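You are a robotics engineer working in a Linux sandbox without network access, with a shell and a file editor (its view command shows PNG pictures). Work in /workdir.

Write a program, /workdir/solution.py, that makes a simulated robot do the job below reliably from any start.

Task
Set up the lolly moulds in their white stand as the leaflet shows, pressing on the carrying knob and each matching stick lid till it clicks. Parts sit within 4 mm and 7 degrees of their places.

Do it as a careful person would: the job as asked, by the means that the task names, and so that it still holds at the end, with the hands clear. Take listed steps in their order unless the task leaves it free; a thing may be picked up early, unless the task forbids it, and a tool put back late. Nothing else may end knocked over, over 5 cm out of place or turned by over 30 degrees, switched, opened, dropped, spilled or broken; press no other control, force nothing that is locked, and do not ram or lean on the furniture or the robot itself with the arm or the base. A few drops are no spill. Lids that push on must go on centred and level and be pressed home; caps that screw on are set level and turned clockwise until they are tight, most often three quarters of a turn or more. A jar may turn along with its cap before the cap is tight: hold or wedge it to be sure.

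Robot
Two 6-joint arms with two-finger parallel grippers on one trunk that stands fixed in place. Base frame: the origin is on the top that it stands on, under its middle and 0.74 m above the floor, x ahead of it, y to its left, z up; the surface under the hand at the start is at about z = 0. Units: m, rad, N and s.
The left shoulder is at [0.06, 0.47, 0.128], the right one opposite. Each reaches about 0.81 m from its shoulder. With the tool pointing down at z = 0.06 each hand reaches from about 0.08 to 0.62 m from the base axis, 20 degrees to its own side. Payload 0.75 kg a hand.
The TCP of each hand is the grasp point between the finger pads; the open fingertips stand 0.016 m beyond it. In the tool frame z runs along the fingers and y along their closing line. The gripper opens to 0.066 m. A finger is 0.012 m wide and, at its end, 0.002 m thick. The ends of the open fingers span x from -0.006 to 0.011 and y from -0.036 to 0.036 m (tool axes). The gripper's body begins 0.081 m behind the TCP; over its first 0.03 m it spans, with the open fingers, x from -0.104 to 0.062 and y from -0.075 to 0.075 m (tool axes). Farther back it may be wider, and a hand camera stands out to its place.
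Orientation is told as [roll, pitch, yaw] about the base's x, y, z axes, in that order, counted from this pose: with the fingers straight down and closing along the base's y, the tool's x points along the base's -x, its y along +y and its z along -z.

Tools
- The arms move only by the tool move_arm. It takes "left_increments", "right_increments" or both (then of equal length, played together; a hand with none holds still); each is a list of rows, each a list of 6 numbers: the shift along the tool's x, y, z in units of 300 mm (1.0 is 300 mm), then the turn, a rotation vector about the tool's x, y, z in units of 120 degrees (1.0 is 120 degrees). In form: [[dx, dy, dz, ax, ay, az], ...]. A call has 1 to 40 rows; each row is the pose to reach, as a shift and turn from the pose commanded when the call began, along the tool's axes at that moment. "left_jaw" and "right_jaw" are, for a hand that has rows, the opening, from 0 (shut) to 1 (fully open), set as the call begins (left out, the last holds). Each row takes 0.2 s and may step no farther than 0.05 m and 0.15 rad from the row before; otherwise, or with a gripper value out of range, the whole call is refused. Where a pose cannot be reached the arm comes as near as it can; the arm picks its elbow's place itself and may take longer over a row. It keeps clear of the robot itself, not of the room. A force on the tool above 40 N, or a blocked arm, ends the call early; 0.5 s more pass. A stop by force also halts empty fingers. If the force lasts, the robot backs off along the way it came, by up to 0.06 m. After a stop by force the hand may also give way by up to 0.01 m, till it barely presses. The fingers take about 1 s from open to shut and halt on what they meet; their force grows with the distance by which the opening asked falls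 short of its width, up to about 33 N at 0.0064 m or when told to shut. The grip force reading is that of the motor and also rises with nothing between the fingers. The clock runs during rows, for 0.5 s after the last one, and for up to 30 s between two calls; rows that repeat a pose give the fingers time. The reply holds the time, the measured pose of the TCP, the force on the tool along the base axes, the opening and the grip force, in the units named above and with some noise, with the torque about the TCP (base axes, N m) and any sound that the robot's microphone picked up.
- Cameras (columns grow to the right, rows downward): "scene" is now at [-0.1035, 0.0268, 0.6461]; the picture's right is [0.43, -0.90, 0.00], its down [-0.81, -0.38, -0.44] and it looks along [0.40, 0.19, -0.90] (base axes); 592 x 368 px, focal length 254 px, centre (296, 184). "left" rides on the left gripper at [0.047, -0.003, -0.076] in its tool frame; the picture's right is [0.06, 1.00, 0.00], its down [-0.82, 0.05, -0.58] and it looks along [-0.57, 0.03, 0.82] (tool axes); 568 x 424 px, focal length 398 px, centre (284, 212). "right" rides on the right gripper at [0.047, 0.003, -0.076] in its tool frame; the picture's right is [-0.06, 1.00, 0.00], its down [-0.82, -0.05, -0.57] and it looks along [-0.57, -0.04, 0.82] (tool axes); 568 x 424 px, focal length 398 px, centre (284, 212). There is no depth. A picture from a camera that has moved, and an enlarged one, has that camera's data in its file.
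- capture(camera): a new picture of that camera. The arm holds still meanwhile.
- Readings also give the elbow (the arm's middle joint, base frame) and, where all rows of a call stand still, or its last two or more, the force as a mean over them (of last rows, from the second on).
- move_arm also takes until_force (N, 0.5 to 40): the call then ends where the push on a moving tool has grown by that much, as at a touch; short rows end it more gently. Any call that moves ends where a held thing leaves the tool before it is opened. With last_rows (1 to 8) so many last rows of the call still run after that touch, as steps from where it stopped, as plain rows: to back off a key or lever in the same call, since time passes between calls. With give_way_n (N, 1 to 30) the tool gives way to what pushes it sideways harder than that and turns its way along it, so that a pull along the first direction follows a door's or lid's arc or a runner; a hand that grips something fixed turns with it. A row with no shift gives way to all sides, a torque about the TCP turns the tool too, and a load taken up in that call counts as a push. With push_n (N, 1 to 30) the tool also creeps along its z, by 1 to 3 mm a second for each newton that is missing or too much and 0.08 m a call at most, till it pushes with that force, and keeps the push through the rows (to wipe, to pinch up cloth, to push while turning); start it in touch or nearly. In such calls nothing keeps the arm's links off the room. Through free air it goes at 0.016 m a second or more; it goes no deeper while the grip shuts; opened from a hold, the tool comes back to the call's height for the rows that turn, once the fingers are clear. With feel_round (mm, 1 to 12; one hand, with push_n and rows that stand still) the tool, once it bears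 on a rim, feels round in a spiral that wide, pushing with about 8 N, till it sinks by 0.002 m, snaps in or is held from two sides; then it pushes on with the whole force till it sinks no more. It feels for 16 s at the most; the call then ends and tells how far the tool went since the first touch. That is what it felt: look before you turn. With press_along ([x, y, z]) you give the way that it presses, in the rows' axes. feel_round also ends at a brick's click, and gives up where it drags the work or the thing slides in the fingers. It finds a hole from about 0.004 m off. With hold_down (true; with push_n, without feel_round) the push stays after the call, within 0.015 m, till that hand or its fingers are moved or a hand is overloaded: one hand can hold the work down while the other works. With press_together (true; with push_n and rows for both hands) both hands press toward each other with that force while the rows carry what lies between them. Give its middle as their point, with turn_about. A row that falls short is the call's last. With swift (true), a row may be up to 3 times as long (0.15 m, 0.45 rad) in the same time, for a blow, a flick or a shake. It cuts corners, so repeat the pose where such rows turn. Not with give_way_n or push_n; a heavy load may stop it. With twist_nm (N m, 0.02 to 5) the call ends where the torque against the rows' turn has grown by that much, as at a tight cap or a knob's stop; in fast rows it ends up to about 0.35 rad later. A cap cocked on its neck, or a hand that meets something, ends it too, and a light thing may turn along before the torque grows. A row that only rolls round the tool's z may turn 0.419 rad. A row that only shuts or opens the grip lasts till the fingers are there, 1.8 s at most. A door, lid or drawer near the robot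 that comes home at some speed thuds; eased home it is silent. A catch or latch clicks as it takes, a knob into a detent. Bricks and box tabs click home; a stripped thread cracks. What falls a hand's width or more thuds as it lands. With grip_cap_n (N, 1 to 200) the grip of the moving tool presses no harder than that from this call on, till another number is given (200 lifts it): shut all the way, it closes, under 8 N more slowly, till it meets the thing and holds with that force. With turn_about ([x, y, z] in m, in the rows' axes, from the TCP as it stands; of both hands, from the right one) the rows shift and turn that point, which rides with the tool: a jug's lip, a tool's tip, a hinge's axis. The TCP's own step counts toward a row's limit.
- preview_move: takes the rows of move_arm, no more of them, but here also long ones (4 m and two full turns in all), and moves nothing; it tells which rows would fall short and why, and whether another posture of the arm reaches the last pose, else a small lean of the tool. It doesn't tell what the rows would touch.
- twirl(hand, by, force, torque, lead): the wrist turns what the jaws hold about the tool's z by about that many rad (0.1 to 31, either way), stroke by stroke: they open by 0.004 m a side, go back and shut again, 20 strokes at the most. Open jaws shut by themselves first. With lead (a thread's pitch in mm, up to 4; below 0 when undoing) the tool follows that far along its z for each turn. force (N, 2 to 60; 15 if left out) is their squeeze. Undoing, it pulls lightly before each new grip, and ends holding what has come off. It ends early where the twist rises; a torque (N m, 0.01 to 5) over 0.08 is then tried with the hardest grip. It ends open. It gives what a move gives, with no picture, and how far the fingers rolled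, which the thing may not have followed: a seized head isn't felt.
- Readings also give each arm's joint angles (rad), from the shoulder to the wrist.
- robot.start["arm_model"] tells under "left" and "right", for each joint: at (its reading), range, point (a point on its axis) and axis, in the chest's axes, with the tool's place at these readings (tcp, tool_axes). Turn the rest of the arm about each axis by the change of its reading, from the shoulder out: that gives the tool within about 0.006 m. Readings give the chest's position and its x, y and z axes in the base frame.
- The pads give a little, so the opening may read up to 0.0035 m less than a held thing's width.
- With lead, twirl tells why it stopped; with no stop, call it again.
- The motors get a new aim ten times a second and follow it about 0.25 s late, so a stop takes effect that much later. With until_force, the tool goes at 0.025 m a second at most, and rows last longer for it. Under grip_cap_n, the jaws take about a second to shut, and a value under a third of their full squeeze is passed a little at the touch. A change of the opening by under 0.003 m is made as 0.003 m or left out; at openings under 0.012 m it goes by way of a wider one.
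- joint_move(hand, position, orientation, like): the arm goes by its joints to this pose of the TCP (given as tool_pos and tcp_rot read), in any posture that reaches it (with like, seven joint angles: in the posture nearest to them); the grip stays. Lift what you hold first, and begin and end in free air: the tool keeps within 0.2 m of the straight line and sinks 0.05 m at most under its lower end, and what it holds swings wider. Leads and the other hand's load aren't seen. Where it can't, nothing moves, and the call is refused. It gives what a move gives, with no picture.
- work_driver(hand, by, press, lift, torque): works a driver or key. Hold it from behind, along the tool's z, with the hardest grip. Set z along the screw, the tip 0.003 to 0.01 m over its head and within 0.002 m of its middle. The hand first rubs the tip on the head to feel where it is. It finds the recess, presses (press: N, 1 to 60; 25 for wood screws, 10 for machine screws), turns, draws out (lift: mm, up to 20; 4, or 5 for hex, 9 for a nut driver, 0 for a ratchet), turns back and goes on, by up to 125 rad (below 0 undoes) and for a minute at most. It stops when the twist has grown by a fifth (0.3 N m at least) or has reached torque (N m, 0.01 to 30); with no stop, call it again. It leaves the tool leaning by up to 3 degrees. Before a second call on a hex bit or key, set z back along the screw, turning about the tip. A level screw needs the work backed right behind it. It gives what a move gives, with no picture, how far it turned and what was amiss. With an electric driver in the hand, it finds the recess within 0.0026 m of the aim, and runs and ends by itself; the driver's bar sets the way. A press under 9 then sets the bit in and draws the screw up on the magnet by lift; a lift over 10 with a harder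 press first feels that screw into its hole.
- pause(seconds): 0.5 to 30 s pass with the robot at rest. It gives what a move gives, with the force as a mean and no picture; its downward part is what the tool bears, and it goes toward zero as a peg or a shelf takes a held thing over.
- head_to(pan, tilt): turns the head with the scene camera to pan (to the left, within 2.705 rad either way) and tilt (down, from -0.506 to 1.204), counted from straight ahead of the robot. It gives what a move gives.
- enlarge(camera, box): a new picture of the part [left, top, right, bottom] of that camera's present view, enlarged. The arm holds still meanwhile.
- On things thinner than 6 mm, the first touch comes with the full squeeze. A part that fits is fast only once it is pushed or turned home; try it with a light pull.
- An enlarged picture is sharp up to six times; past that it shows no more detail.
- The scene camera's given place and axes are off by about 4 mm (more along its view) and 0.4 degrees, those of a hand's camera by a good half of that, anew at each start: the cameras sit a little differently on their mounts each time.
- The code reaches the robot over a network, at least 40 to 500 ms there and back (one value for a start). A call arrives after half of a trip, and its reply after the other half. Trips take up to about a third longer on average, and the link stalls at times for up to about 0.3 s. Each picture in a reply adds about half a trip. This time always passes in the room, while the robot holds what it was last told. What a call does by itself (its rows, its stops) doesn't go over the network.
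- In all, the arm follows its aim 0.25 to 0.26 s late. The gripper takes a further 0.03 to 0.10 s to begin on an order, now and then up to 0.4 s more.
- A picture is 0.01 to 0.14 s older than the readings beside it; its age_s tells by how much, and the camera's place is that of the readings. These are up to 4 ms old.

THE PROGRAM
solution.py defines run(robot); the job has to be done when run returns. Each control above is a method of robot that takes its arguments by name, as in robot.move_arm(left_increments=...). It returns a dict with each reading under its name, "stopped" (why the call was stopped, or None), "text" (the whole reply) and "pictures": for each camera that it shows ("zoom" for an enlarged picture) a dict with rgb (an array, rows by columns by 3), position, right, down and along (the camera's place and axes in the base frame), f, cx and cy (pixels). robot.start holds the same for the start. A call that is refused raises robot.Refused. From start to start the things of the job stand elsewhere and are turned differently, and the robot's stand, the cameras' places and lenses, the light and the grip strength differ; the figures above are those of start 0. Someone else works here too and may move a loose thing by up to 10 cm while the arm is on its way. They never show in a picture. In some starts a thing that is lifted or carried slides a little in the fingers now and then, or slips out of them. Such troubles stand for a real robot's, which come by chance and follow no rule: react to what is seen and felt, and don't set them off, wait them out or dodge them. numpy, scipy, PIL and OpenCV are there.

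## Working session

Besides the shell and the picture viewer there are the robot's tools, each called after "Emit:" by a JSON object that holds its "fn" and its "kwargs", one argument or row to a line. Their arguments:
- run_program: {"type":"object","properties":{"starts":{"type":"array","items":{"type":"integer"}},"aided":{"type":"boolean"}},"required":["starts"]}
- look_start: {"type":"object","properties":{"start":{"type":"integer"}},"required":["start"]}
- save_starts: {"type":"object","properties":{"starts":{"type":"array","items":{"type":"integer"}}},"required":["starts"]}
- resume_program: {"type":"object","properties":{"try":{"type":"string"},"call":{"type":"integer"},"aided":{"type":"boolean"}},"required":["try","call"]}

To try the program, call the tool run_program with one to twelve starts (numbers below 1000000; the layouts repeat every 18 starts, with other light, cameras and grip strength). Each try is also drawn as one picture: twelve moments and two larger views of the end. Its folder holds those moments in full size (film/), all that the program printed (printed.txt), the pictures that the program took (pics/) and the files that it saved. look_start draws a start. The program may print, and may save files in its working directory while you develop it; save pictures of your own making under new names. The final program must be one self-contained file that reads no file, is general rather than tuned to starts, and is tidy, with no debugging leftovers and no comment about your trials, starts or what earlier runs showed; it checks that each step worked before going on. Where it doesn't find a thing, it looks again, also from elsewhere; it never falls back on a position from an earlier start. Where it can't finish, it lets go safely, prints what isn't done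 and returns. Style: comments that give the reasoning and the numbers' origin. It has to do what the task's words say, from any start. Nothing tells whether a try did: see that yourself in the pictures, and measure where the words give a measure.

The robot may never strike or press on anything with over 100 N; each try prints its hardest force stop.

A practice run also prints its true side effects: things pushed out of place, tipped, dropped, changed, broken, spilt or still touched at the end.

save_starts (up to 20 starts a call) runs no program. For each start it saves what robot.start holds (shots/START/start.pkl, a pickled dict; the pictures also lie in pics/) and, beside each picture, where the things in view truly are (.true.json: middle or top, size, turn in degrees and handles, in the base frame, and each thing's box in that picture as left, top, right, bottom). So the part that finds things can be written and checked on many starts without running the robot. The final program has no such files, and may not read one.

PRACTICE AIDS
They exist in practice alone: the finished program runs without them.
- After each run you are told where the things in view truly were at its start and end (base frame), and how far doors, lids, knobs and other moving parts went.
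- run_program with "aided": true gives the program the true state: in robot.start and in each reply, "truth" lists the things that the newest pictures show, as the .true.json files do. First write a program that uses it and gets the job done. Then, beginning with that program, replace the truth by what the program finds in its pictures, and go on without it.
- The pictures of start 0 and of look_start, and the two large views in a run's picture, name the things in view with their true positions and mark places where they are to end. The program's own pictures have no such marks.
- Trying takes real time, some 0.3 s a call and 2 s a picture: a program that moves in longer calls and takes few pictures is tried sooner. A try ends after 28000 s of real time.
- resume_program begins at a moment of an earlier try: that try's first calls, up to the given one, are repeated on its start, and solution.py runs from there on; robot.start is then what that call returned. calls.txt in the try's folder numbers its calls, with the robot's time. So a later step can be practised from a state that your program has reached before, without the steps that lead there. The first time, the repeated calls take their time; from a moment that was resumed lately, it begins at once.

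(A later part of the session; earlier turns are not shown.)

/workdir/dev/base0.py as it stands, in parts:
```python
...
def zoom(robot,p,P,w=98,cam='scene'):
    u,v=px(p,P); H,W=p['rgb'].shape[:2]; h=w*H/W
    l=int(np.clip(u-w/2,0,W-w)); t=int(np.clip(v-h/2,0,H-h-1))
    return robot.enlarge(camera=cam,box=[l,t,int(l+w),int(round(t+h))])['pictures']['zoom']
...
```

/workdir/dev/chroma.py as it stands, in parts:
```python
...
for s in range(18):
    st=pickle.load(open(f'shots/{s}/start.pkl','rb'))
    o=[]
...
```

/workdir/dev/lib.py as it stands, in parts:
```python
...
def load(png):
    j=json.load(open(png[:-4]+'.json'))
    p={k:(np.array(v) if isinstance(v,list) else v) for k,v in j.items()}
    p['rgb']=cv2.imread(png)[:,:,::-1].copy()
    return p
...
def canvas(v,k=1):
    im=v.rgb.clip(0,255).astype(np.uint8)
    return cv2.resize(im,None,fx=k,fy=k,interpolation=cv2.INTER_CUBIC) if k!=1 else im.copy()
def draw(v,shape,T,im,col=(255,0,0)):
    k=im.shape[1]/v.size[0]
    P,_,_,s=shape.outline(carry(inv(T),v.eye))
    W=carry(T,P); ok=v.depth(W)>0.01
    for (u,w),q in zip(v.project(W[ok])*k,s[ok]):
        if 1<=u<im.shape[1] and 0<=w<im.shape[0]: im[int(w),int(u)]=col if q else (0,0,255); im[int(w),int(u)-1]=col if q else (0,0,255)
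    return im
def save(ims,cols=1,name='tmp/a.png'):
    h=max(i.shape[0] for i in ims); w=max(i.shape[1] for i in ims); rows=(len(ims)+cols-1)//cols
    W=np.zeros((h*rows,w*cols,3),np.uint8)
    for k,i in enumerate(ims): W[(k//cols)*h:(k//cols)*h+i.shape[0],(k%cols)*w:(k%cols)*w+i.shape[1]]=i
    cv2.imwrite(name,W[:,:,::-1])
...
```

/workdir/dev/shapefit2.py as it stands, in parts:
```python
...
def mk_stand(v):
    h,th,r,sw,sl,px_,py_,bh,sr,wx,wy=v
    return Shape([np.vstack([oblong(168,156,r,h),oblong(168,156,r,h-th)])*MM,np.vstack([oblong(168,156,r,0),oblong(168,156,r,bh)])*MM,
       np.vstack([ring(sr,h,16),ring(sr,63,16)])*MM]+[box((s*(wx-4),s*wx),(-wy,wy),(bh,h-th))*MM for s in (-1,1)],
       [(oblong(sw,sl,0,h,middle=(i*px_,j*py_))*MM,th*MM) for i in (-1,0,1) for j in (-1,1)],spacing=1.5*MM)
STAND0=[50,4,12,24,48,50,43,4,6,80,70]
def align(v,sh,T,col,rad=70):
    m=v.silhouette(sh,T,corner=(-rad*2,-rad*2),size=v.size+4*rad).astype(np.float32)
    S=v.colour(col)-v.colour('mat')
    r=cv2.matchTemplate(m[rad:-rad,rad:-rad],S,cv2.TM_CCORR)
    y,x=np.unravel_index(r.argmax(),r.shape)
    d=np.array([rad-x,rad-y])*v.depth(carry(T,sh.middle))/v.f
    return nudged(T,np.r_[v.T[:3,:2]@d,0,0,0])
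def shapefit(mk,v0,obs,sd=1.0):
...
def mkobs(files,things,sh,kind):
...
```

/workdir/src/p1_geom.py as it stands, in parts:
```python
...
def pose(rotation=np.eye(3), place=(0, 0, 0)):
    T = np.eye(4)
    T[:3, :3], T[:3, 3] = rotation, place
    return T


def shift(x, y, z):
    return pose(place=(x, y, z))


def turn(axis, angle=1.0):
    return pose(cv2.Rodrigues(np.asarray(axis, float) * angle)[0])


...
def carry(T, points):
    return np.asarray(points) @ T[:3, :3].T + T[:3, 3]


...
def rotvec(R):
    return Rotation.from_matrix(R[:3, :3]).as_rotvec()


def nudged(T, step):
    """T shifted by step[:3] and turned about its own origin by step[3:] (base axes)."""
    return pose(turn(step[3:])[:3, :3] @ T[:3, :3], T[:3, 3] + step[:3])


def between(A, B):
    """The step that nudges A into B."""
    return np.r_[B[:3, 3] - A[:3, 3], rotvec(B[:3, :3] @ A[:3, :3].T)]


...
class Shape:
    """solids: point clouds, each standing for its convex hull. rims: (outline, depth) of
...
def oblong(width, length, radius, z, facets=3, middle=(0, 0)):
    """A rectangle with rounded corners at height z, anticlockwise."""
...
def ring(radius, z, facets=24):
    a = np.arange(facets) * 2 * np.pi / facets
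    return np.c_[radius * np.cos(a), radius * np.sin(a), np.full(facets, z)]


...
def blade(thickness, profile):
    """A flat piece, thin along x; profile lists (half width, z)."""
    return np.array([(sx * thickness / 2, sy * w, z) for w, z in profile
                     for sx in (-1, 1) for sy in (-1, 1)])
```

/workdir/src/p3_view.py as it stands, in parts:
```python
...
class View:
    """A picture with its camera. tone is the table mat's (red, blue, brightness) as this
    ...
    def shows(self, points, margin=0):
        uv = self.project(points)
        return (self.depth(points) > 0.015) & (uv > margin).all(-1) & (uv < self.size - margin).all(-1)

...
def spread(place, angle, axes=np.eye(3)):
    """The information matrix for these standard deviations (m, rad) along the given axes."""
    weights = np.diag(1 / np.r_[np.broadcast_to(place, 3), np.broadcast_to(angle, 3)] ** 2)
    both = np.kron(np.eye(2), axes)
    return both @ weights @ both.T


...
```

```bash
cd /workdir && cat > dev/armerr.py <<'E'
import sys; sys.path[:0]=['dev']
from shapefit2 import *
sh=mk_stand(STAND0)
obs=[]
for run in ('006_start1','006_start12'):
    D=pickle.load(open(f'runs/{run}/log.pkl','rb')); st=D['stand']
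    T0=turn(Z,st['yaw']*DEG); T0[:2,3]=st['centre'][:2]
    for i,e in enumerate(D['log']):
        v=View(e['pic'])
        if v.shows(carry(T0,np.vstack(sh.corners))).mean()<0.3: continue
        T=align(v,sh,T0,'white',50)
        f=fit([v],sh,T,'white',spread(0.02,0.08),reaches=np.array([12,8,5,3,2,1])*MM)
        s=e['side']; q=np.delete(e['r'][s+'_joint angles'],2)
        Tr=pose(Rotation.from_euler('xyz',e['r'][s+'_tcp_rot']).as_matrix()@np.diag([-1.,1,-1]),e['r'][s+'_tool_pos'])
        Tt=T0@inv(f.T)@Tr
        d=between(Tr,Tt)
        if i<26 and run=='006_start1' or i>=26 and run!='006_start1': print(i,s[0],'%.2f'%f.share,'q',q,'dp',(d[:3]*1000).round(1),'dr',(d[3:]/DEG).round(1))
        obs.append(dict(v=v,T=f.T,col='white',share=f.share,run=run,side=s,q=q,Tr=Tr,Tt=Tt,cp=e['cp'],cR=e['cR'],i=i))
pickle.dump([{k:x for k,x in o.items() if k!='v'} for o in obs],open('tmp/armobs.pkl','wb'))
good=[o for o in obs if o['share']>0.7][::5]
sh=shapefit(mk_stand,np.array(STAND0,float),good)
save([draw(o['v'],sh,o['T'],canvas(o['v'])) for o in good[::3][:3]],3)
E
python3 dev/armerr.py
```

```text
0 l 0.74 q [ 1.37  0.18  1.37 -0.1   1.42  0.48] dp [-6.7 -2.9  2.3] dr [-0.2  0.6 -3.3]
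1 l 0.75 q [ 1.32  0.39  1.01 -0.04  1.7   0.41] dp [-6.2 -3.7  1.8] dr [-0.4  0.9 -3.4]
2 l 0.72 q [ 1.29  0.4   1.01 -0.02  1.71  0.4 ] dp [-7.3 -3.5  0.7] dr [-0.7  0.4 -3.3]
3 l 0.91 q [ 1.46  0.33  1.24 -0.17  1.33  1.77] dp [-2.4 -2.6  2.4] dr [-0.2  0.4 -3.2]
4 l 0.88 q [ 1.47  0.33  1.24 -0.17  1.36  1.77] dp [-2.5 -2.4  2.1] dr [-0.2  0.5 -3.3]
5 l 0.82 q [ 1.46  0.33  1.24 -0.13  1.34  1.81] dp [-2.3 -2.5  1.9] dr [-0.3  0.4 -3.2]
6 l 0.87 q [ 1.26  0.05  1.63 -0.15  1.11 -0.8 ] dp [-7.   0.5  0.9] dr [ 0.1 -0.3 -3. ]
7 l 0.89 q [ 1.23  0.07  1.59 -0.05  1.16 -0.9 ] dp [-6.9  0.2  1.3] dr [-0.2 -0.3 -3. ]
8 l 0.84 q [ 1.25  0.01  1.66 -0.15  1.13 -0.89] dp [-7.1  0.7  0.6] dr [ 0.1 -0.2 -3. ]
9 l 0.81 q [ 1.26  0.81  0.3   0.06  1.92 -3.04] dp [-1.2  2.5  1.5] dr [-1.4  0.1 -3.7]
10 l 0.78 q [ 1.28  0.84  0.24  0.04  1.91 -3.04] dp [-0.6  1.3  1.8] dr [-1.1  0.1 -3.8]
11 l 0.76 q [ 1.28  0.84  0.25  0.04  1.92 -3.04] dp [-1.2  1.6  1.8] dr [-1.2  0.  -3.8]
12 l 0.80 q [ 1.43  0.16  1.57 -0.31  1.16 -0.89] dp [-7.   1.5 -0.5] dr [ 0.5  0.1 -3. ]
13 l 0.81 q [ 1.43  0.16  1.54 -0.34  1.21 -0.91] dp [-7.   1.6 -0.6] dr [ 0.6  0.1 -3. ]
14 l 0.82 q [ 1.44  0.13  1.64 -0.34  1.08 -0.86] dp [-6.9  1.7 -0.1] dr [ 0.7 -0.  -2.9]
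15 l 0.70 q [ 1.62  0.2   1.48 -0.28  1.27  1.46] dp [-12.1  -2.5  -6. ] dr [ 0.1 -1.6 -3.2]
16 l 0.68 q [ 1.67  0.23  1.4  -0.32  1.35  1.52] dp [-11.9  -4.   -2.6] dr [ 0.6 -0.7 -3. ]
17 l 0.67 q [ 1.66  0.18  1.55 -0.34  1.2   1.52] dp [-12.1  -4.2  -1.3] dr [ 0.8 -0.8 -2.7]
18 l 0.80 q [ 1.5   0.37  1.13 -0.09  1.45  1.86] dp [-2.1 -3.   1.8] dr [-0.4  0.5 -3.3]
19 l 0.85 q [ 1.5   0.47  0.94 -0.09  1.58  1.87] dp [-2.2 -2.7  1.3] dr [-0.4  0.6 -3.5]
20 l 0.78 q [ 1.49  0.38  1.12 -0.09  1.48  1.86] dp [-2.1 -3.1  1.8] dr [-0.4  0.6 -3.3]
21 l 0.61 q [ 1.49  0.19  1.55 -0.16  1.21  0.71] dp [-7.  -1.7  5.7] dr [ 0.4  1.  -3.3]
22 l 0.61 q [ 1.49  0.2   1.55 -0.18  1.22  0.75] dp [-6.4 -0.3  6.1] dr [ 0.   1.5 -3.1]
23 l 0.64 q [ 1.5   0.18  1.54 -0.18  1.26  0.66] dp [-7.2 -1.7  5.1] dr [ 0.4  1.1 -3.2]
24 l 0.71 q [ 1.48  0.26  1.38 -0.09  1.31  1.25] dp [-10.1  -4.1  -0.3] dr [-0.2 -0.7 -3. ]
25 l 0.70 q [ 1.48  0.28  1.34 -0.07  1.35  1.26] dp [-10.3  -4.2  -0.7] dr [-0.3 -0.7 -3. ]
26 r 0.82 q [ 1.07 -0.04  1.61 -0.02  1.43  0.26] dp [-2.1  1.6  1.8] dr [-0.5 -1.6  0.8]
27 r 0.83 q [ 1.07 -0.04  1.61 -0.02  1.43  0.25] dp [-2.1  1.7  2. ] dr [-0.5 -1.6  0.8]
28 r 0.76 q [ 0.98 -0.03  1.68  0.09  1.38  0.18] dp [-2.4  1.   1.5] dr [-0.5 -1.8  0.7]
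29 r 0.75 q [ 0.95  0.02  1.59  0.08  1.44 -0.15] dp [-2.   0.7  0.5] dr [-0.3 -1.9  0.7]
30 r 0.75 q [ 0.95  0.02  1.59  0.08  1.44 -0.15] dp [-2.   0.8  0.6] dr [-0.4 -1.9  0.7]
31 r 0.75 q [ 0.93  0.04  1.57  0.12  1.49 -0.14] dp [-1.7  0.4  1.2] dr [-0.4 -1.8  0.6]
32 r 0.93 q [1.12 0.18 1.37 0.05 1.46 1.76] dp [-0.1  3.9  1.4] dr [-0.4 -1.2  0.6]
33 r 0.93 q [1.12 0.18 1.37 0.05 1.46 1.77] dp [-0.1  3.9  1.5] dr [-0.4 -1.2  0.6]
34 r 0.93 q [1.14 0.18 1.37 0.01 1.47 1.81] dp [-0.6  3.6  1.1] dr [-0.3 -1.3  0.8]
35 r 0.87 q [1.16 0.19 1.36 0.04 1.48 2.33] dp [-0.9  4.2  0.2] dr [-0.3 -1.6  0.7]
36 r 0.84 q [1.16 0.19 1.42 0.02 1.44 2.33] dp [0.9 3.1 1.4] dr [ 0.1 -0.9  0.7]
37 r 0.88 q [1.18 0.2  1.32 0.01 1.57 2.33] dp [0.5 2.6 0.7] dr [ 0.3 -1.2  0.8]
38 r 0.77 q [ 1.15 -0.11  1.72  0.03  1.42  0.42] dp [-2.   1.7  4.3] dr [-0.6 -1.4  0.8]
39 r 0.83 q [ 1.12 -0.14  1.76  0.08  1.37  0.35] dp [-1.7  1.3  4. ] dr [-0.7 -1.5  0.8]
40 r 0.76 q [ 1.11 -0.09  1.67  0.06  1.49  0.37] dp [-1.7  1.9  4.1] dr [-0.7 -1.5  0.8]
41 r 0.74 q [ 0.94  0.11  1.38  0.03  1.53 -1.97] dp [1.8 2.  2. ] dr [-0.5 -1.5  0.8]
42 r 0.79 q [ 0.95  0.09  1.45  0.02  1.45 -1.91] dp [1.4 1.6 1.8] dr [-0.4 -1.5  0.8]
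43 r 0.85 q [ 0.89  0.11  1.36  0.15  1.53 -2.05] dp [1.8 1.8 2.2] dr [-0.6 -1.5  0.6]
44 r 0.64 q [ 0.91  0.16  1.3  -0.04  1.52 -2.45] dp [1.4 3.  2.7] dr [-0.6 -1.5  0.8]
45 r 0.53 q [ 0.91  0.21  1.23 -0.06  1.6  -2.41] dp [-3.9 18.9  9.3] dr [-5.2 -2.8  0.9]
46 r 0.59 q [ 0.93  0.17  1.27 -0.14  1.51 -2.39] dp [-3.6 24.7 16.4] dr [-6.6 -2.6  0.9]
47 r 0.86 q [ 0.64  0.07  1.49  0.2   1.5  -1.58] dp [ 0.8 -0.8  0.2] dr [-0.4 -1.4  0.5]
48 r 0.86 q [ 0.61  0.05  1.53  0.24  1.45 -1.6 ] dp [ 0.8 -0.8  0.3] dr [-0.4 -1.5  0.5]
49 r 0.86 q [ 0.64  0.05  1.49  0.17  1.5  -1.54] dp [ 1.8 -0.4 -0.4] dr [-0.3 -1.1  0.7]
50 r 0.67 q [ 0.9   0.03  1.53 -0.08  1.36 -1.86] dp [0.8 0.7 2. ] dr [-0.3 -1.5  0.9]
51 r 0.69 q [ 0.88  0.01  1.54 -0.08  1.32 -1.9 ] dp [0.  0.2 2.6] dr [-0.3 -1.6  0.9]
params [45.11  5.56 11.13 24.71 48.44 50.   42.96  1.66  6.   79.65 69.93] 
sd [0.11 0.04 0.07 0.02 0.03 0.01 0.01 0.26 1.   0.28 0.36] 
rms [0.2  0.19 0.24 0.3  0.2  0.14 0.16 0.24 0.16 0.15 0.16 0.17 0.14 0.14 0.15 0.12 0.15 0.12 0.18] 
share [0.73 0.89 0.81 0.76 0.84 0.85 0.96 0.79 0.8  0.78 0.94 0.94 0.91 0.92 0.98 0.83 0.94 0.83 0.93]
```

View /workdir/tmp/a.png

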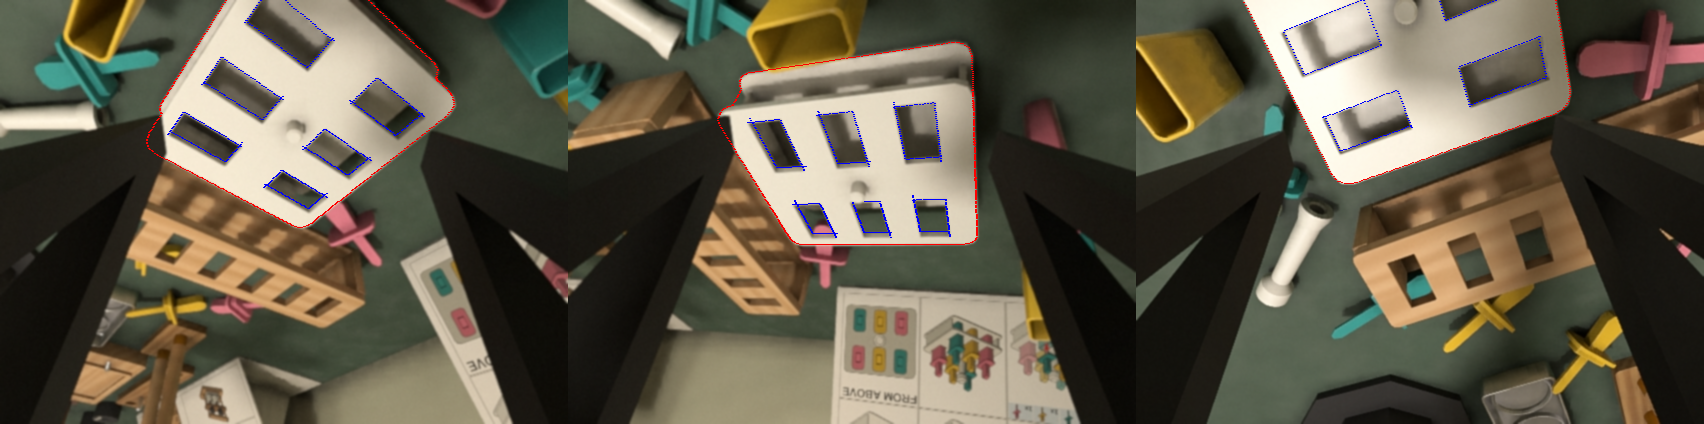

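```bash
cd /workdir && python3 - <<'E'
s=open('dev/shapefit2.py').read()
s=s.replace("for i in (-1,0,1) for j in (-1,1)],spacing=1.5*MM)","for i in (-1,0,1) for j in (-1,1)]+[(oblong(168,156,r,h)*MM,0),(ring(sr,63,16)*MM,0)],spacing=1.5*MM)").replace("STAND0=[50,4,12,24,48,50,43,4,6,80,70]","STAND0=[45,5,11,24.5,48.5,50,43,3,6,80,70]")
open('dev/shapefit2.py','w').write(s)
E
cat >> dev/armerr.py <<'E'
th=json.load(open('shots/7/pics/000_scene.true.json'))['things']
ob=mkobs(['runs/004_start7/pics/002_zoom.png']+sorted(glob.glob('runs/004_start7/pics/*left.png')),th,sh,'stand')
for s in (1,12):
    ob+=mkobs(glob.glob(f'runs/006_start{s}/pics/*zoom.png'),json.load(open(f'shots/{s}/pics/000_scene.true.json'))['things'],sh,'stand')
sh=shapefit(mk_stand,np.array(STAND0,float),ob+good)
print([(o['fn'],o['T'][:3,3]*1000) for o in ob])
save([draw(o['v'],sh,o['T'],canvas(o['v'],1.5)) for o in (ob[0],good[3])],2)
E
python3 dev/armerr.py | tail -9
```

```text
params [44.79  5.51 11.05 24.64 48.4  50.02 42.96  1.16  5.88 78.96 70.23] 
sd [0.07 0.03 0.07 0.02 0.03 0.01 0.01 0.24 0.05 0.3  0.39] 
rms [0.2  0.18 0.24 0.25 0.19 0.18 0.14 0.16 0.22 0.16 0.13 0.15 0.13 0.16 0.15 0.15 0.12 0.16 0.13 0.16 0.16] 
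share [0.75 0.88 0.78 0.84 0.87 0.83 0.84 0.96 0.79 0.8  0.75 0.94 0.8  0.87 0.9  0.87 0.79 0.91 0.76 0.86 0.76]
params [44.54  5.51 11.05 24.71 48.49 50.04 42.98  0.85  5.95 79.24 70.31] 
sd [0.05 0.03 0.06 0.02 0.02 0.01 0.01 0.19 0.04 0.25 0.36] 
rms [0.11 0.14 0.12 0.14 0.14 0.16 0.14 0.21 0.18 0.24 0.25 0.2  0.18 0.14 0.16 0.23 0.16 0.14 0.15 0.12 0.17 0.15 0.16 0.13 0.16 0.13 0.16 0.16] 
share [0.93 0.88 0.81 0.89 0.89 0.97 0.97 0.75 0.89 0.78 0.84 0.88 0.83 0.84 0.96 0.8  0.8  0.75 0.94 0.8  0.87 0.91 0.87 0.79 0.91 0.76 0.85 0.76]
[('runs/004_start7/pics/002_zoom.png', array([355.87, 222.63,   3.56])), ('runs/004_start7/pics/015_left.png', array([357.79, 219.11,   3.91])), ('runs/004_start7/pics/018_left.png', array([356.29, 218.79,   4.6 ])), ('runs/004_start7/pics/020_left.png', array([356.11, 220.07,   1.94])), ('runs/004_start7/pics/022_left.png', array([357.81, 219.23,   3.93])), ('runs/006_start1/pics/004_zoom.png', array([239.6 , -48.57,  -2.53])), ('runs/006_start12/pics/004_zoom.png', array([286.41, -13.13,   6.32]))]
```

View /workdir/tmp/a.png

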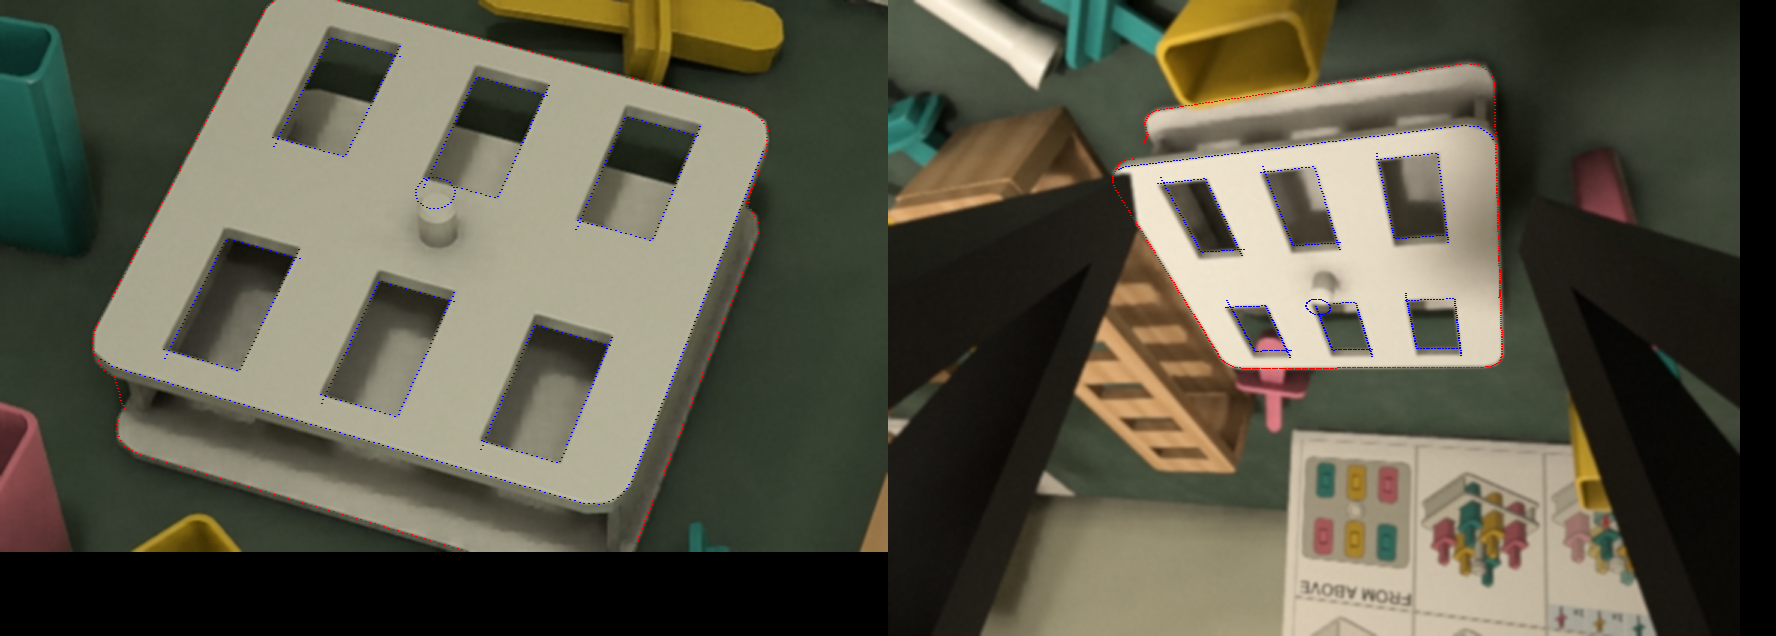

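```bash
cd /workdir && python3 - <<'E'
s=open('dev/shapefit2.py').read()
s=s.replace("h,th,r,sw,sl,px_,py_,bh,sr,wx,wy=v","h,th,r,sw,sl,px_,py_,bh,sr,wx,wy,b0=v").replace("oblong(168,156,r,0),oblong(168,156,r,bh)","oblong(168,156,r,b0),oblong(168,156,r,bh)").replace("STAND0=[45,5,11,24.5,48.5,50,43,3,6,80,70]","STAND0=[51,5,11,24.5,48.5,50,43,9,6,80,70,6]")
open('dev/shapefit2.py','w').write(s)
E
cat >> dev/armerr.py <<'E'
im=load('runs/004_start7/pics/002_zoom.png')['rgb']
a=cv2.resize(im[230:330,50:200],None,fx=5,fy=5,interpolation=cv2.INTER_CUBIC)
b=draw(ob[0]['v'],sh,ob[0]['T'],canvas(ob[0]['v'],5))[90*5:190*5,240*5:390*5]
save([a,b],2)
E
python3 dev/armerr.py | tail -5
```

```text
params [51.45  5.51 11.05 24.7  48.49 50.04 42.98  7.67  5.97 79.26 70.18  6.94] 
sd [0.06 0.03 0.06 0.02 0.02 0.01 0.01 0.16 0.02 0.24 0.35 0.09] 
rms [0.11 0.13 0.12 0.14 0.13 0.16 0.14 0.21 0.18 0.24 0.25 0.2  0.18 0.14 0.16 0.23 0.16 0.14 0.15 0.12 0.16 0.15 0.15 0.13 0.16 0.14 0.16 0.16] 
share [0.95 0.88 0.82 0.89 0.89 0.98 0.98 0.77 0.9  0.8  0.86 0.89 0.84 0.85 0.96 0.81 0.82 0.76 0.95 0.81 0.88 0.92 0.89 0.81 0.93 0.78 0.87 0.77]
[('runs/004_start7/pics/002_zoom.png', array([355.86, 222.65,  -3.31])), ('runs/004_start7/pics/015_left.png', array([357.99, 219.12,  -2.99])), ('runs/004_start7/pics/018_left.png', array([356.49, 218.76,  -2.28])), ('runs/004_start7/pics/020_left.png', array([356.3 , 220.06,  -4.94])), ('runs/004_start7/pics/022_left.png', array([358.  , 219.23,  -2.97])), ('runs/006_start1/pics/004_zoom.png', array([239.59, -48.57,  -9.38])), ('runs/006_start12/pics/004_zoom.png', array([286.45, -13.13,  -0.55]))]
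```

View /workdir/tmp/a.png

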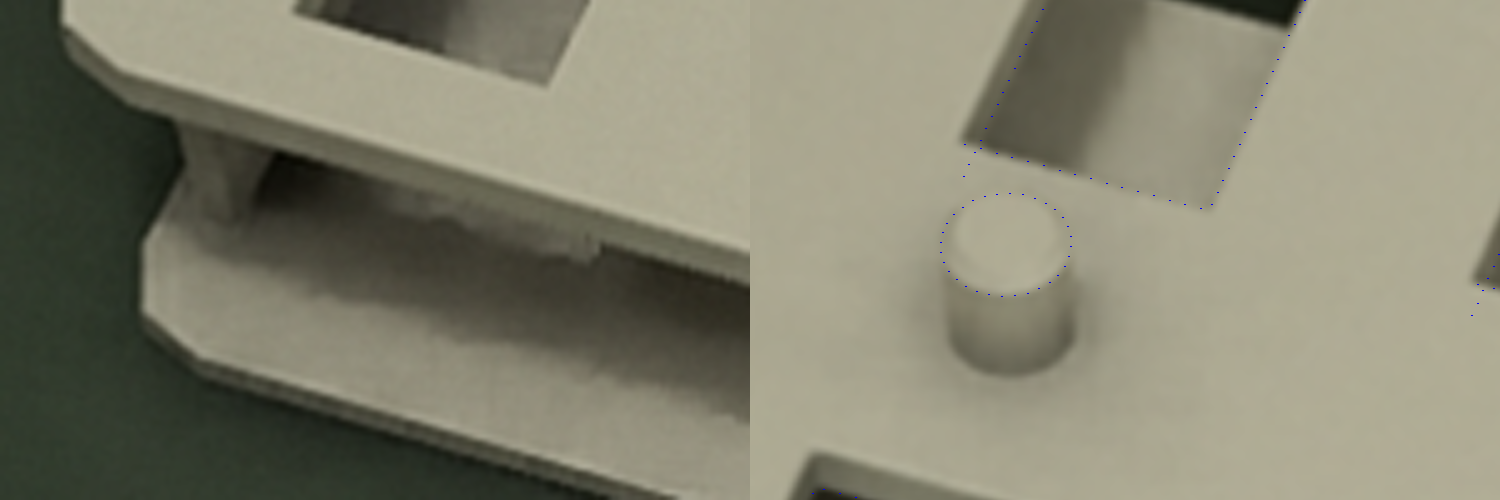

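```bash
cd /workdir && cat > src/p2_shapes.py <<'E'


# --------------------------------------------------------------------------------------
# The parts of the set, in mm, measured by fitting these models to enlarged pictures
# --------------------------------------------------------------------------------------

def slab(width, length, radius, z0, z1):
    return np.vstack([oblong(width, length, radius, z0), oblong(width, length, radius, z1)])


def in_mm(solids, rims=(), spacing=1.5):
    return Shape([s * MM for s in solids], [(r * MM, d * MM) for r, d in rims], spacing * MM)


# The stand: origin under its middle, x along the rows. Its floor's edge is too dark to
# show, so the model has only the floor's upper face.
FLOOR_Z, DECK_Z, STUD_Z = 6 * MM, 50 * MM, 63 * MM
SLOTS = [(50 * column, 43 * row) for row in (1, -1) for column in (-1, 0, 1)]
STAND = in_mm([slab(168, 156, 11, 44.5, 50), slab(168, 156, 11, 5.3, 6.2),
               np.vstack([ring(6, 50, 16), ring(6, 62, 16), ring(5, 63, 16)]),
               box((-79, -75), (-70, 70), (6, 45)), box((75, 79), (-70, 70), (6, 45))],
              [(oblong(24.7, 48.5, 0, 50, middle=slot), 5.5) for slot in SLOTS]
              + [(oblong(168, 156, 11, 50), 0)], spacing=2.5)

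# A mould: origin in the middle of its bottom, thin along x. It tapers, so its bottom
# enters a slot with 1.5 to 2 mm to spare all round.
MOULD_H = 85 * MM
MOULD = in_mm([np.vstack([oblong(24, 48, 5, 85), oblong(20.5, 45.3, 6, 0)])],
              [(oblong(24, 48, 5, 85), 0), (oblong(20, 44, 4, 85), 0)])

# A lid: origin in the middle of its plate's underside, z towards the handle, thin along x.
# The solids are plate, plug, stick and handle; the plug has 2 mm to spare in a mould.
LID = in_mm([slab(30, 54, 8, 0, 3.5), slab(16.3, 40, 3, -7, 0),
             blade(3.3, [(5.3, 0), (5.3, -52.5), (2, -58.2)]),
             blade(11.4, [(8, 3.5), (10.8, 35.8), (8.9, 42.7), (4.3, 45.6), (0, 45.8)])])

# The knob: origin in the middle of its foot, which has the hole for the stud.
KNOB_PROFILE = [(13.3, 0), (13.3, 4.8), (10, 15), (8, 78.8), (14, 86), (14, 98), (9.2, 103)]
KNOB = in_mm([np.vstack([ring(*a), ring(*b)]) for a, b in zip(KNOB_PROFILE, KNOB_PROFILE[1:])])
E
cat > src/p4_kin.py <<'E'


# --------------------------------------------------------------------------------------
# Arm kinematics. Lengths and ranges are those of robot.start["arm_model"]; the six angles
# are waist, shoulder, elbow, forearm roll, wrist pitch, tool roll, all right-handed.
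# --------------------------------------------------------------------------------------

SHOULDER = {"left": np.array([0.06, 0.47, 0.128]), "right": np.array([0.06, -0.47, 0.128])}
READING_SIGN = {"left": np.array([-1, 1, 1, -1, 1, -1]), "right": np.ones(6)}
UPPER_ARM, FOREARM, WRIST_TO_TCP = np.array([0.06, 0, 0.30]), 0.30, 0.20
LOWEST = np.array([-3.054, -1.815, 0.035, -3.054, -1.832, -3.054])
HIGHEST = np.array([3.054, 1.221, 3.106, 3.054, 2.199, 3.054])
TOOL_DOWN = np.diag([-1.0, 1.0, -1.0])


def about_y(a):
    c, s = np.cos(a), np.sin(a)
    return np.array([[c, 0, s], [0, 1, 0], [-s, 0, c]])


def about_z(a):
    c, s = np.cos(a), np.sin(a)
    return np.array([[c, -s, 0], [s, c, 0], [0, 0, 1]])


def chain(side, q):
    """The tool's pose, and a point and the direction of each joint's axis."""
    waist = about_z(q[0])
    elbow = SHOULDER[side] + waist @ about_y(q[1]) @ UPPER_ARM
    forearm = waist @ about_y(q[1] + q[2])
    wrist = elbow + FOREARM * forearm[:, 2]
    hand = forearm @ about_z(q[3]) @ about_y(q[4])
    tool = pose(hand @ about_z(q[5]), wrist + WRIST_TO_TCP * hand[:, 2])
    return (tool, np.array([SHOULDER[side], SHOULDER[side], elbow, wrist, wrist, wrist]),
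            np.array([Z, waist[:, 1], waist[:, 1], forearm[:, 2], hand[:, 1], hand[:, 2]]))


def jacobian(side, q):
    tool, points, axes = chain(side, q)
    return np.vstack([np.cross(axes, tool[:3, 3] - points).T, axes.T])


def solve_arm(side, T):
    """The angles for a tool pose, facing it with the elbow up and the wrist bent downwards
    (the one posture that this program uses), or None if it is too far or too near."""
    wrist = T[:3, 3] - WRIST_TO_TCP * T[:3, 2] - SHOULDER[side]
    upper, span = np.hypot(UPPER_ARM[0], UPPER_ARM[2]), np.sqrt(wrist @ wrist)
    cosine = (span ** 2 - upper ** 2 - FOREARM ** 2) / (2 * upper * FOREARM)
    if abs(cosine) >= 1:
        return None
    bend, offset = np.arccos(cosine), np.arctan2(UPPER_ARM[0], UPPER_ARM[2])
    waist = np.arctan2(wrist[1], wrist[0])
    shoulder = (np.arctan2(np.hypot(wrist[0], wrist[1]), wrist[2]) - offset
                - np.arctan2(FOREARM * np.sin(bend), upper + FOREARM * cosine))
    R = (about_z(waist) @ about_y(shoulder + bend + offset)).T @ T[:3, :3]
    return np.array([waist, shoulder, bend + offset, np.arctan2(R[1, 2], R[0, 2]),
                     np.arccos(np.clip(R[2, 2], -1, 1)), np.arctan2(R[2, 1], -R[2, 0])])
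E
cat > dev/armerr2.py <<'E'
import sys; sys.path[:0]=['dev']
from lib import *
from scipy.optimize import least_squares
def rd(r,s): return pose(Rotation.from_euler('xyz',r[s+'_tcp_rot']).as_matrix()@TOOL_DOWN,r[s+'_tool_pos'])
O=pickle.load(open('tmp/armobs.pkl','rb'))
allc=[]
for run in ('006_start1','006_start12'):
    D=pickle.load(open(f'runs/{run}/log.pkl','rb')); st=D['stand']
    T0=turn(Z,st['yaw']*DEG); T0[:2,3]=st['centre'][:2]
    for side in ('left','right'):
        obs=[]; prev=None
        for o in O:
            if o['run']!=run or o['side']!=side: continue
            e=D['log'][o['i']]; v=View(e['pic'])
            q=o['q']*READING_SIGN[side]
            f=fit([v],STAND,o['T']@shift(0,0,-0.005),'white',spread(0.02,0.08),reaches=np.array([5,3,2,1])*MM)
            qc=solve_arm(side,pose(o['cR'],o['cp']))
            pq=np.delete(D['log'][o['i']-1]['r'][side+'_joint angles'],2)*READING_SIGN[side]
            if qc is not None and np.abs(qc-q).max()<0.1: allc.append(np.r_[q,q-qc,q-pq])
            if f.share>0.6: obs.append(dict(q=q,dq=q-pq,Tr=o['Tr'],rel=inv(f.T)@o['Tr'],i=o['i'],info=f.info,T=f.T))
        d=np.array([between(chain(side,o['q'])[0],o['Tr']) for o in obs]); print(run,side,len(obs),'FK vs reading',np.abs(d).max(0)*1000)
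        def res(x,mode):
            out=[]
            for o in obs:
                q=o['q']; dq=x[:6].copy()
                tool,pts,ax=chain(side,q)
                if mode>0:
                    g=lambda j,P: np.cross(P-pts[j],-Z)@ax[j]
                    hand=pts[4]+0.1*tool[:3,2]
                    dq[1]+=x[15]*(g(1,hand)+0.5*g(1,pts[2])); dq[2]+=x[16]*g(2,hand); dq[4]+=x[17]*g(4,hand); dq[3]+=x[18]*g(3,hand)
                if mode>1: dq+=x[19:25]*np.tanh(o['dq']/0.01)
                Tt=nudged(o['Tr'],between(tool,chain(side,q+dq)[0]))@nudged(np.eye(4),x[6:12])
                Tm=nudged(T0,np.r_[x[12:14],0,0,0,x[14]])@o['rel']
                out.append(between(Tt,Tm)*[1000,1000,1000,200,200,200])
            return np.array(out)
        for mode in (0,1,2):
            sd=np.r_[[0.05]*6,[0.0025]*3,[0.004]*3,0.0005,0.0005,0.007,[0.2]*4,[0.01]*6]
            r=least_squares(lambda x:np.r_[res(x,mode).ravel(),x/sd*0.5],np.zeros(25),loss='soft_l1')
            R=res(r.x,mode)
            print(' mode',mode,'rms mm',np.sqrt((R[:,:3]**2).mean(0)),'deg',np.sqrt((R[:,3:]**2).mean(0))/200/DEG,'off',r.x[:6]/DEG,'cam',r.x[6:9]*1000,r.x[9:12]/DEG,'g',r.x[15:19],'bl',r.x[19:]/DEG)
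pickle.dump(np.array(allc),open('tmp/allc.pkl','wb'))
A=np.array(allc)
for j in range(6):
    s=np.sign(A[:,12+j]); big=np.abs(A[:,12+j])>0.02
    print('joint',j,'meas-cmd moving +',A[big&(s>0),6+j].mean()*1000,A[big&(s>0),6+j].std()*1000,' moving -',A[big&(s<0),6+j].mean()*1000,A[big&(s<0),6+j].std()*1000)
E
python3 dev/armerr2.py
```

```text
006_start1 left 26 FK vs reading [0.64 0.78 1.33 3.54 2.57 2.68]
 mode 0 rms mm [1.07 0.38 0.83] deg [0.08 0.27 0.1 ] off [-0.13 -0.43  0.52 -0.94 -0.77  3.09] cam [-0.63 -3.26 -0.08] [0.07 0.05 0.02] g [0. 0. 0. 0.] bl [0. 0. 0. 0. 0. 0.]
 mode 1 rms mm [1.01 0.37 0.76] deg [0.07 0.26 0.1 ] off [-0.12 -1.2   1.18 -0.92 -0.74  3.26] cam [-0.63 -3.17  1.33] [0.06 0.08 0.02] g [ 0.01 -0.02  0.04  0.07] bl [0. 0. 0. 0. 0. 0.]
 mode 2 rms mm [0.99 0.38 0.72] deg [0.06 0.26 0.1 ] off [-0.13 -1.23  0.94 -0.91 -0.68  3.24] cam [-0.64 -3.23  1.49] [0.07 0.08 0.02] g [ 0.01 -0.01  0.02  0.08] bl [ 0.01  0.01 -0.02  0.02 -0.03  0.01]
006_start1 right 26 FK vs reading [0.56 0.88 1.14 3.24 2.14 2.62]
 mode 0 rms mm [0.25 0.27 0.41] deg [0.07 0.06 0.05] off [-0.94  0.09  0.05  2.08  1.02 -0.89] cam [-0.6  -0.27  0.13] [ 0.38 -0.28 -0.01] g [0. 0. 0. 0.] bl [0. 0. 0. 0. 0. 0.]
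 mode 1 rms mm [0.26 0.26 0.38] deg [0.07 0.06 0.04] off [-0.93  0.02 -0.88  2.1   1.01 -0.87] cam [-0.6  -0.26 -0.37] [ 0.39 -0.27 -0.01] g [ 0.    0.06 -0.13 -0.04] bl [0. 0. 0. 0. 0. 0.]
 mode 2 rms mm [0.26 0.26 0.34] deg [0.07 0.06 0.04] off [-0.94  0.   -0.12  2.1   1.01 -0.88] cam [-0.59 -0.28 -0.27] [ 0.39 -0.26 -0.01] g [ 0.    0.01 -0.1  -0.06] bl [ 0.   -0.01  0.03 -0.02  0.03 -0.01]
006_start12 left 26 FK vs reading [0.77 0.81 1.57 2.83 2.32 2.73]
 mode 0 rms mm [0.25 0.3  0.19] deg [0.08 0.09 0.03] off [-0.15  0.17 -0.44  0.69  1.03 -1.79] cam [0.33 3.45 1.83] [-0.15  0.19 -0.01] g [0. 0. 0. 0.] bl [0. 0. 0. 0. 0. 0.]
 mode 1 rms mm [0.28 0.29 0.17] deg [0.08 0.1  0.03] off [-0.18  0.51 -0.86  0.7   1.   -1.86] cam [0.36 3.44 1.06] [-0.15  0.17 -0.01] g [-0.    0.02 -0.01 -0.03] bl [0. 0. 0. 0. 0. 0.]
 mode 2 rms mm [0.26 0.28 0.16] deg [0.07 0.1  0.03] off [-0.17  0.55 -1.02  0.7   1.01 -1.84] cam [0.39 3.48 0.96] [-0.15  0.17 -0.01] g [-0.01  0.02 -0.02 -0.03] bl [-0.02  0.01  0.   -0.01  0.   -0.01]
006_start12 right 26 FK vs reading [0.84 0.75 1.13 3.44 2.08 2.93]
 mode 0 rms mm [0.91 1.75 1.31] deg [0.24 0.18 0.09] off [ 1.07 -0.05  0.17 -1.66 -0.68  0.46] cam [ 2.15  1.24 -1.34] [ 0.15 -0.21  0.  ] g [0. 0. 0. 0.] bl [0. 0. 0. 0. 0. 0.]
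 mode 1 rms mm [0.92 1.64 1.3 ] deg [0.25 0.18 0.09] off [ 1.1   0.05 -0.3  -1.69 -0.75  0.57] cam [ 2.17  1.27 -1.2 ] [ 0.16 -0.2   0.  ] g [-0.    0.02  0.13 -0.04] bl [0. 0. 0. 0. 0. 0.]
 mode 2 rms mm [0.9  1.64 1.28] deg [0.25 0.18 0.09] off [ 1.11  0.11 -0.74 -1.69 -0.8   0.59] cam [ 2.18  1.27 -1.52] [ 0.16 -0.21  0.  ] g [-0.01  0.05  0.12 -0.03] bl [-0.01  0.   -0.02  0.01 -0.01 -0.03]
joint 0 meas-cmd moving + -5.481793636268417 4.44111284107261  moving - 2.921846352010395 5.528926995483945
joint 1 meas-cmd moving + 0.5796136429906071 2.4158741976303353  moving - 13.571644869006562 7.232811197359669
joint 2 meas-cmd moving + -2.820193726763322 7.4699105091650475  moving - 6.577469636563027 4.356502296938325
joint 3 meas-cmd moving + 5.3285838550839815 9.061818946613169  moving - 3.383939718373753 12.029633151559956
joint 4 meas-cmd moving + 1.1172546836059767 3.5345345707326254  moving - 1.8950334116794587 2.3941285343247247
joint 5 meas-cmd moving + -5.1598770983654285 7.006155197274739  moving - 5.136147044037961 5.728520299263062
```

```bash
cd /workdir
cat > dev/fing.py <<'E'
import sys; sys.path[:0]=['dev']
from lib import *
ims=[]
for f in ('059','061','064','000'):
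    p=load(f'runs/005_start15/pics/{f}_right.png')
    im=(255*(p['rgb']/255.)**0.5).astype(np.uint8)
    im=cv2.resize(im[100:],None,fx=1.5,fy=1.5,interpolation=cv2.INTER_CUBIC)
    for x in range(0,568,50): cv2.line(im,(int(x*1.5),0),(int(x*1.5),8),(255,0,0)); cv2.putText(im,str(x),(int(x*1.5),20),0,0.35,(255,0,0))
    for y in range(100,424,50): cv2.line(im,(0,int((y-100)*1.5)),(8,int((y-100)*1.5)),(255,0,0)); cv2.putText(im,str(y),(10,int((y-100)*1.5)),0,0.35,(255,0,0))
    ims.append(im)
save(ims,2)
for s in (0,1,2):
  st=pickle.load(open(f'shots/{s}/start.pkl','rb'))
  for side in ('left','right'):
    Tr=pose(Rotation.from_euler('xyz',st[side+'_tcp_rot']).as_matrix()@TOOL_DOWN,st[side+'_tool_pos'])
    M=inv(Tr)@View(st['pictures'][side]).T
    print(side,M[:3,3]*1000,rotvec(M)/DEG)
E
python3 dev/fing.py
```

```text
left [ 46.21  -2.   -75.27] [-28.2  -26.43  83.54]
right [ 46.37   2.96 -75.33] [-26.88 -28.46  90.14]
left [ 46.74  -4.04 -74.93] [-28.16 -26.49  83.61]
right [ 46.88   2.02 -75.54] [-26.91 -28.5   90.09]
left [ 48.26  -2.25 -75.06] [-27.99 -26.44  83.64]
right [ 47.26   3.47 -75.01] [-26.7  -28.53  90.25]
```

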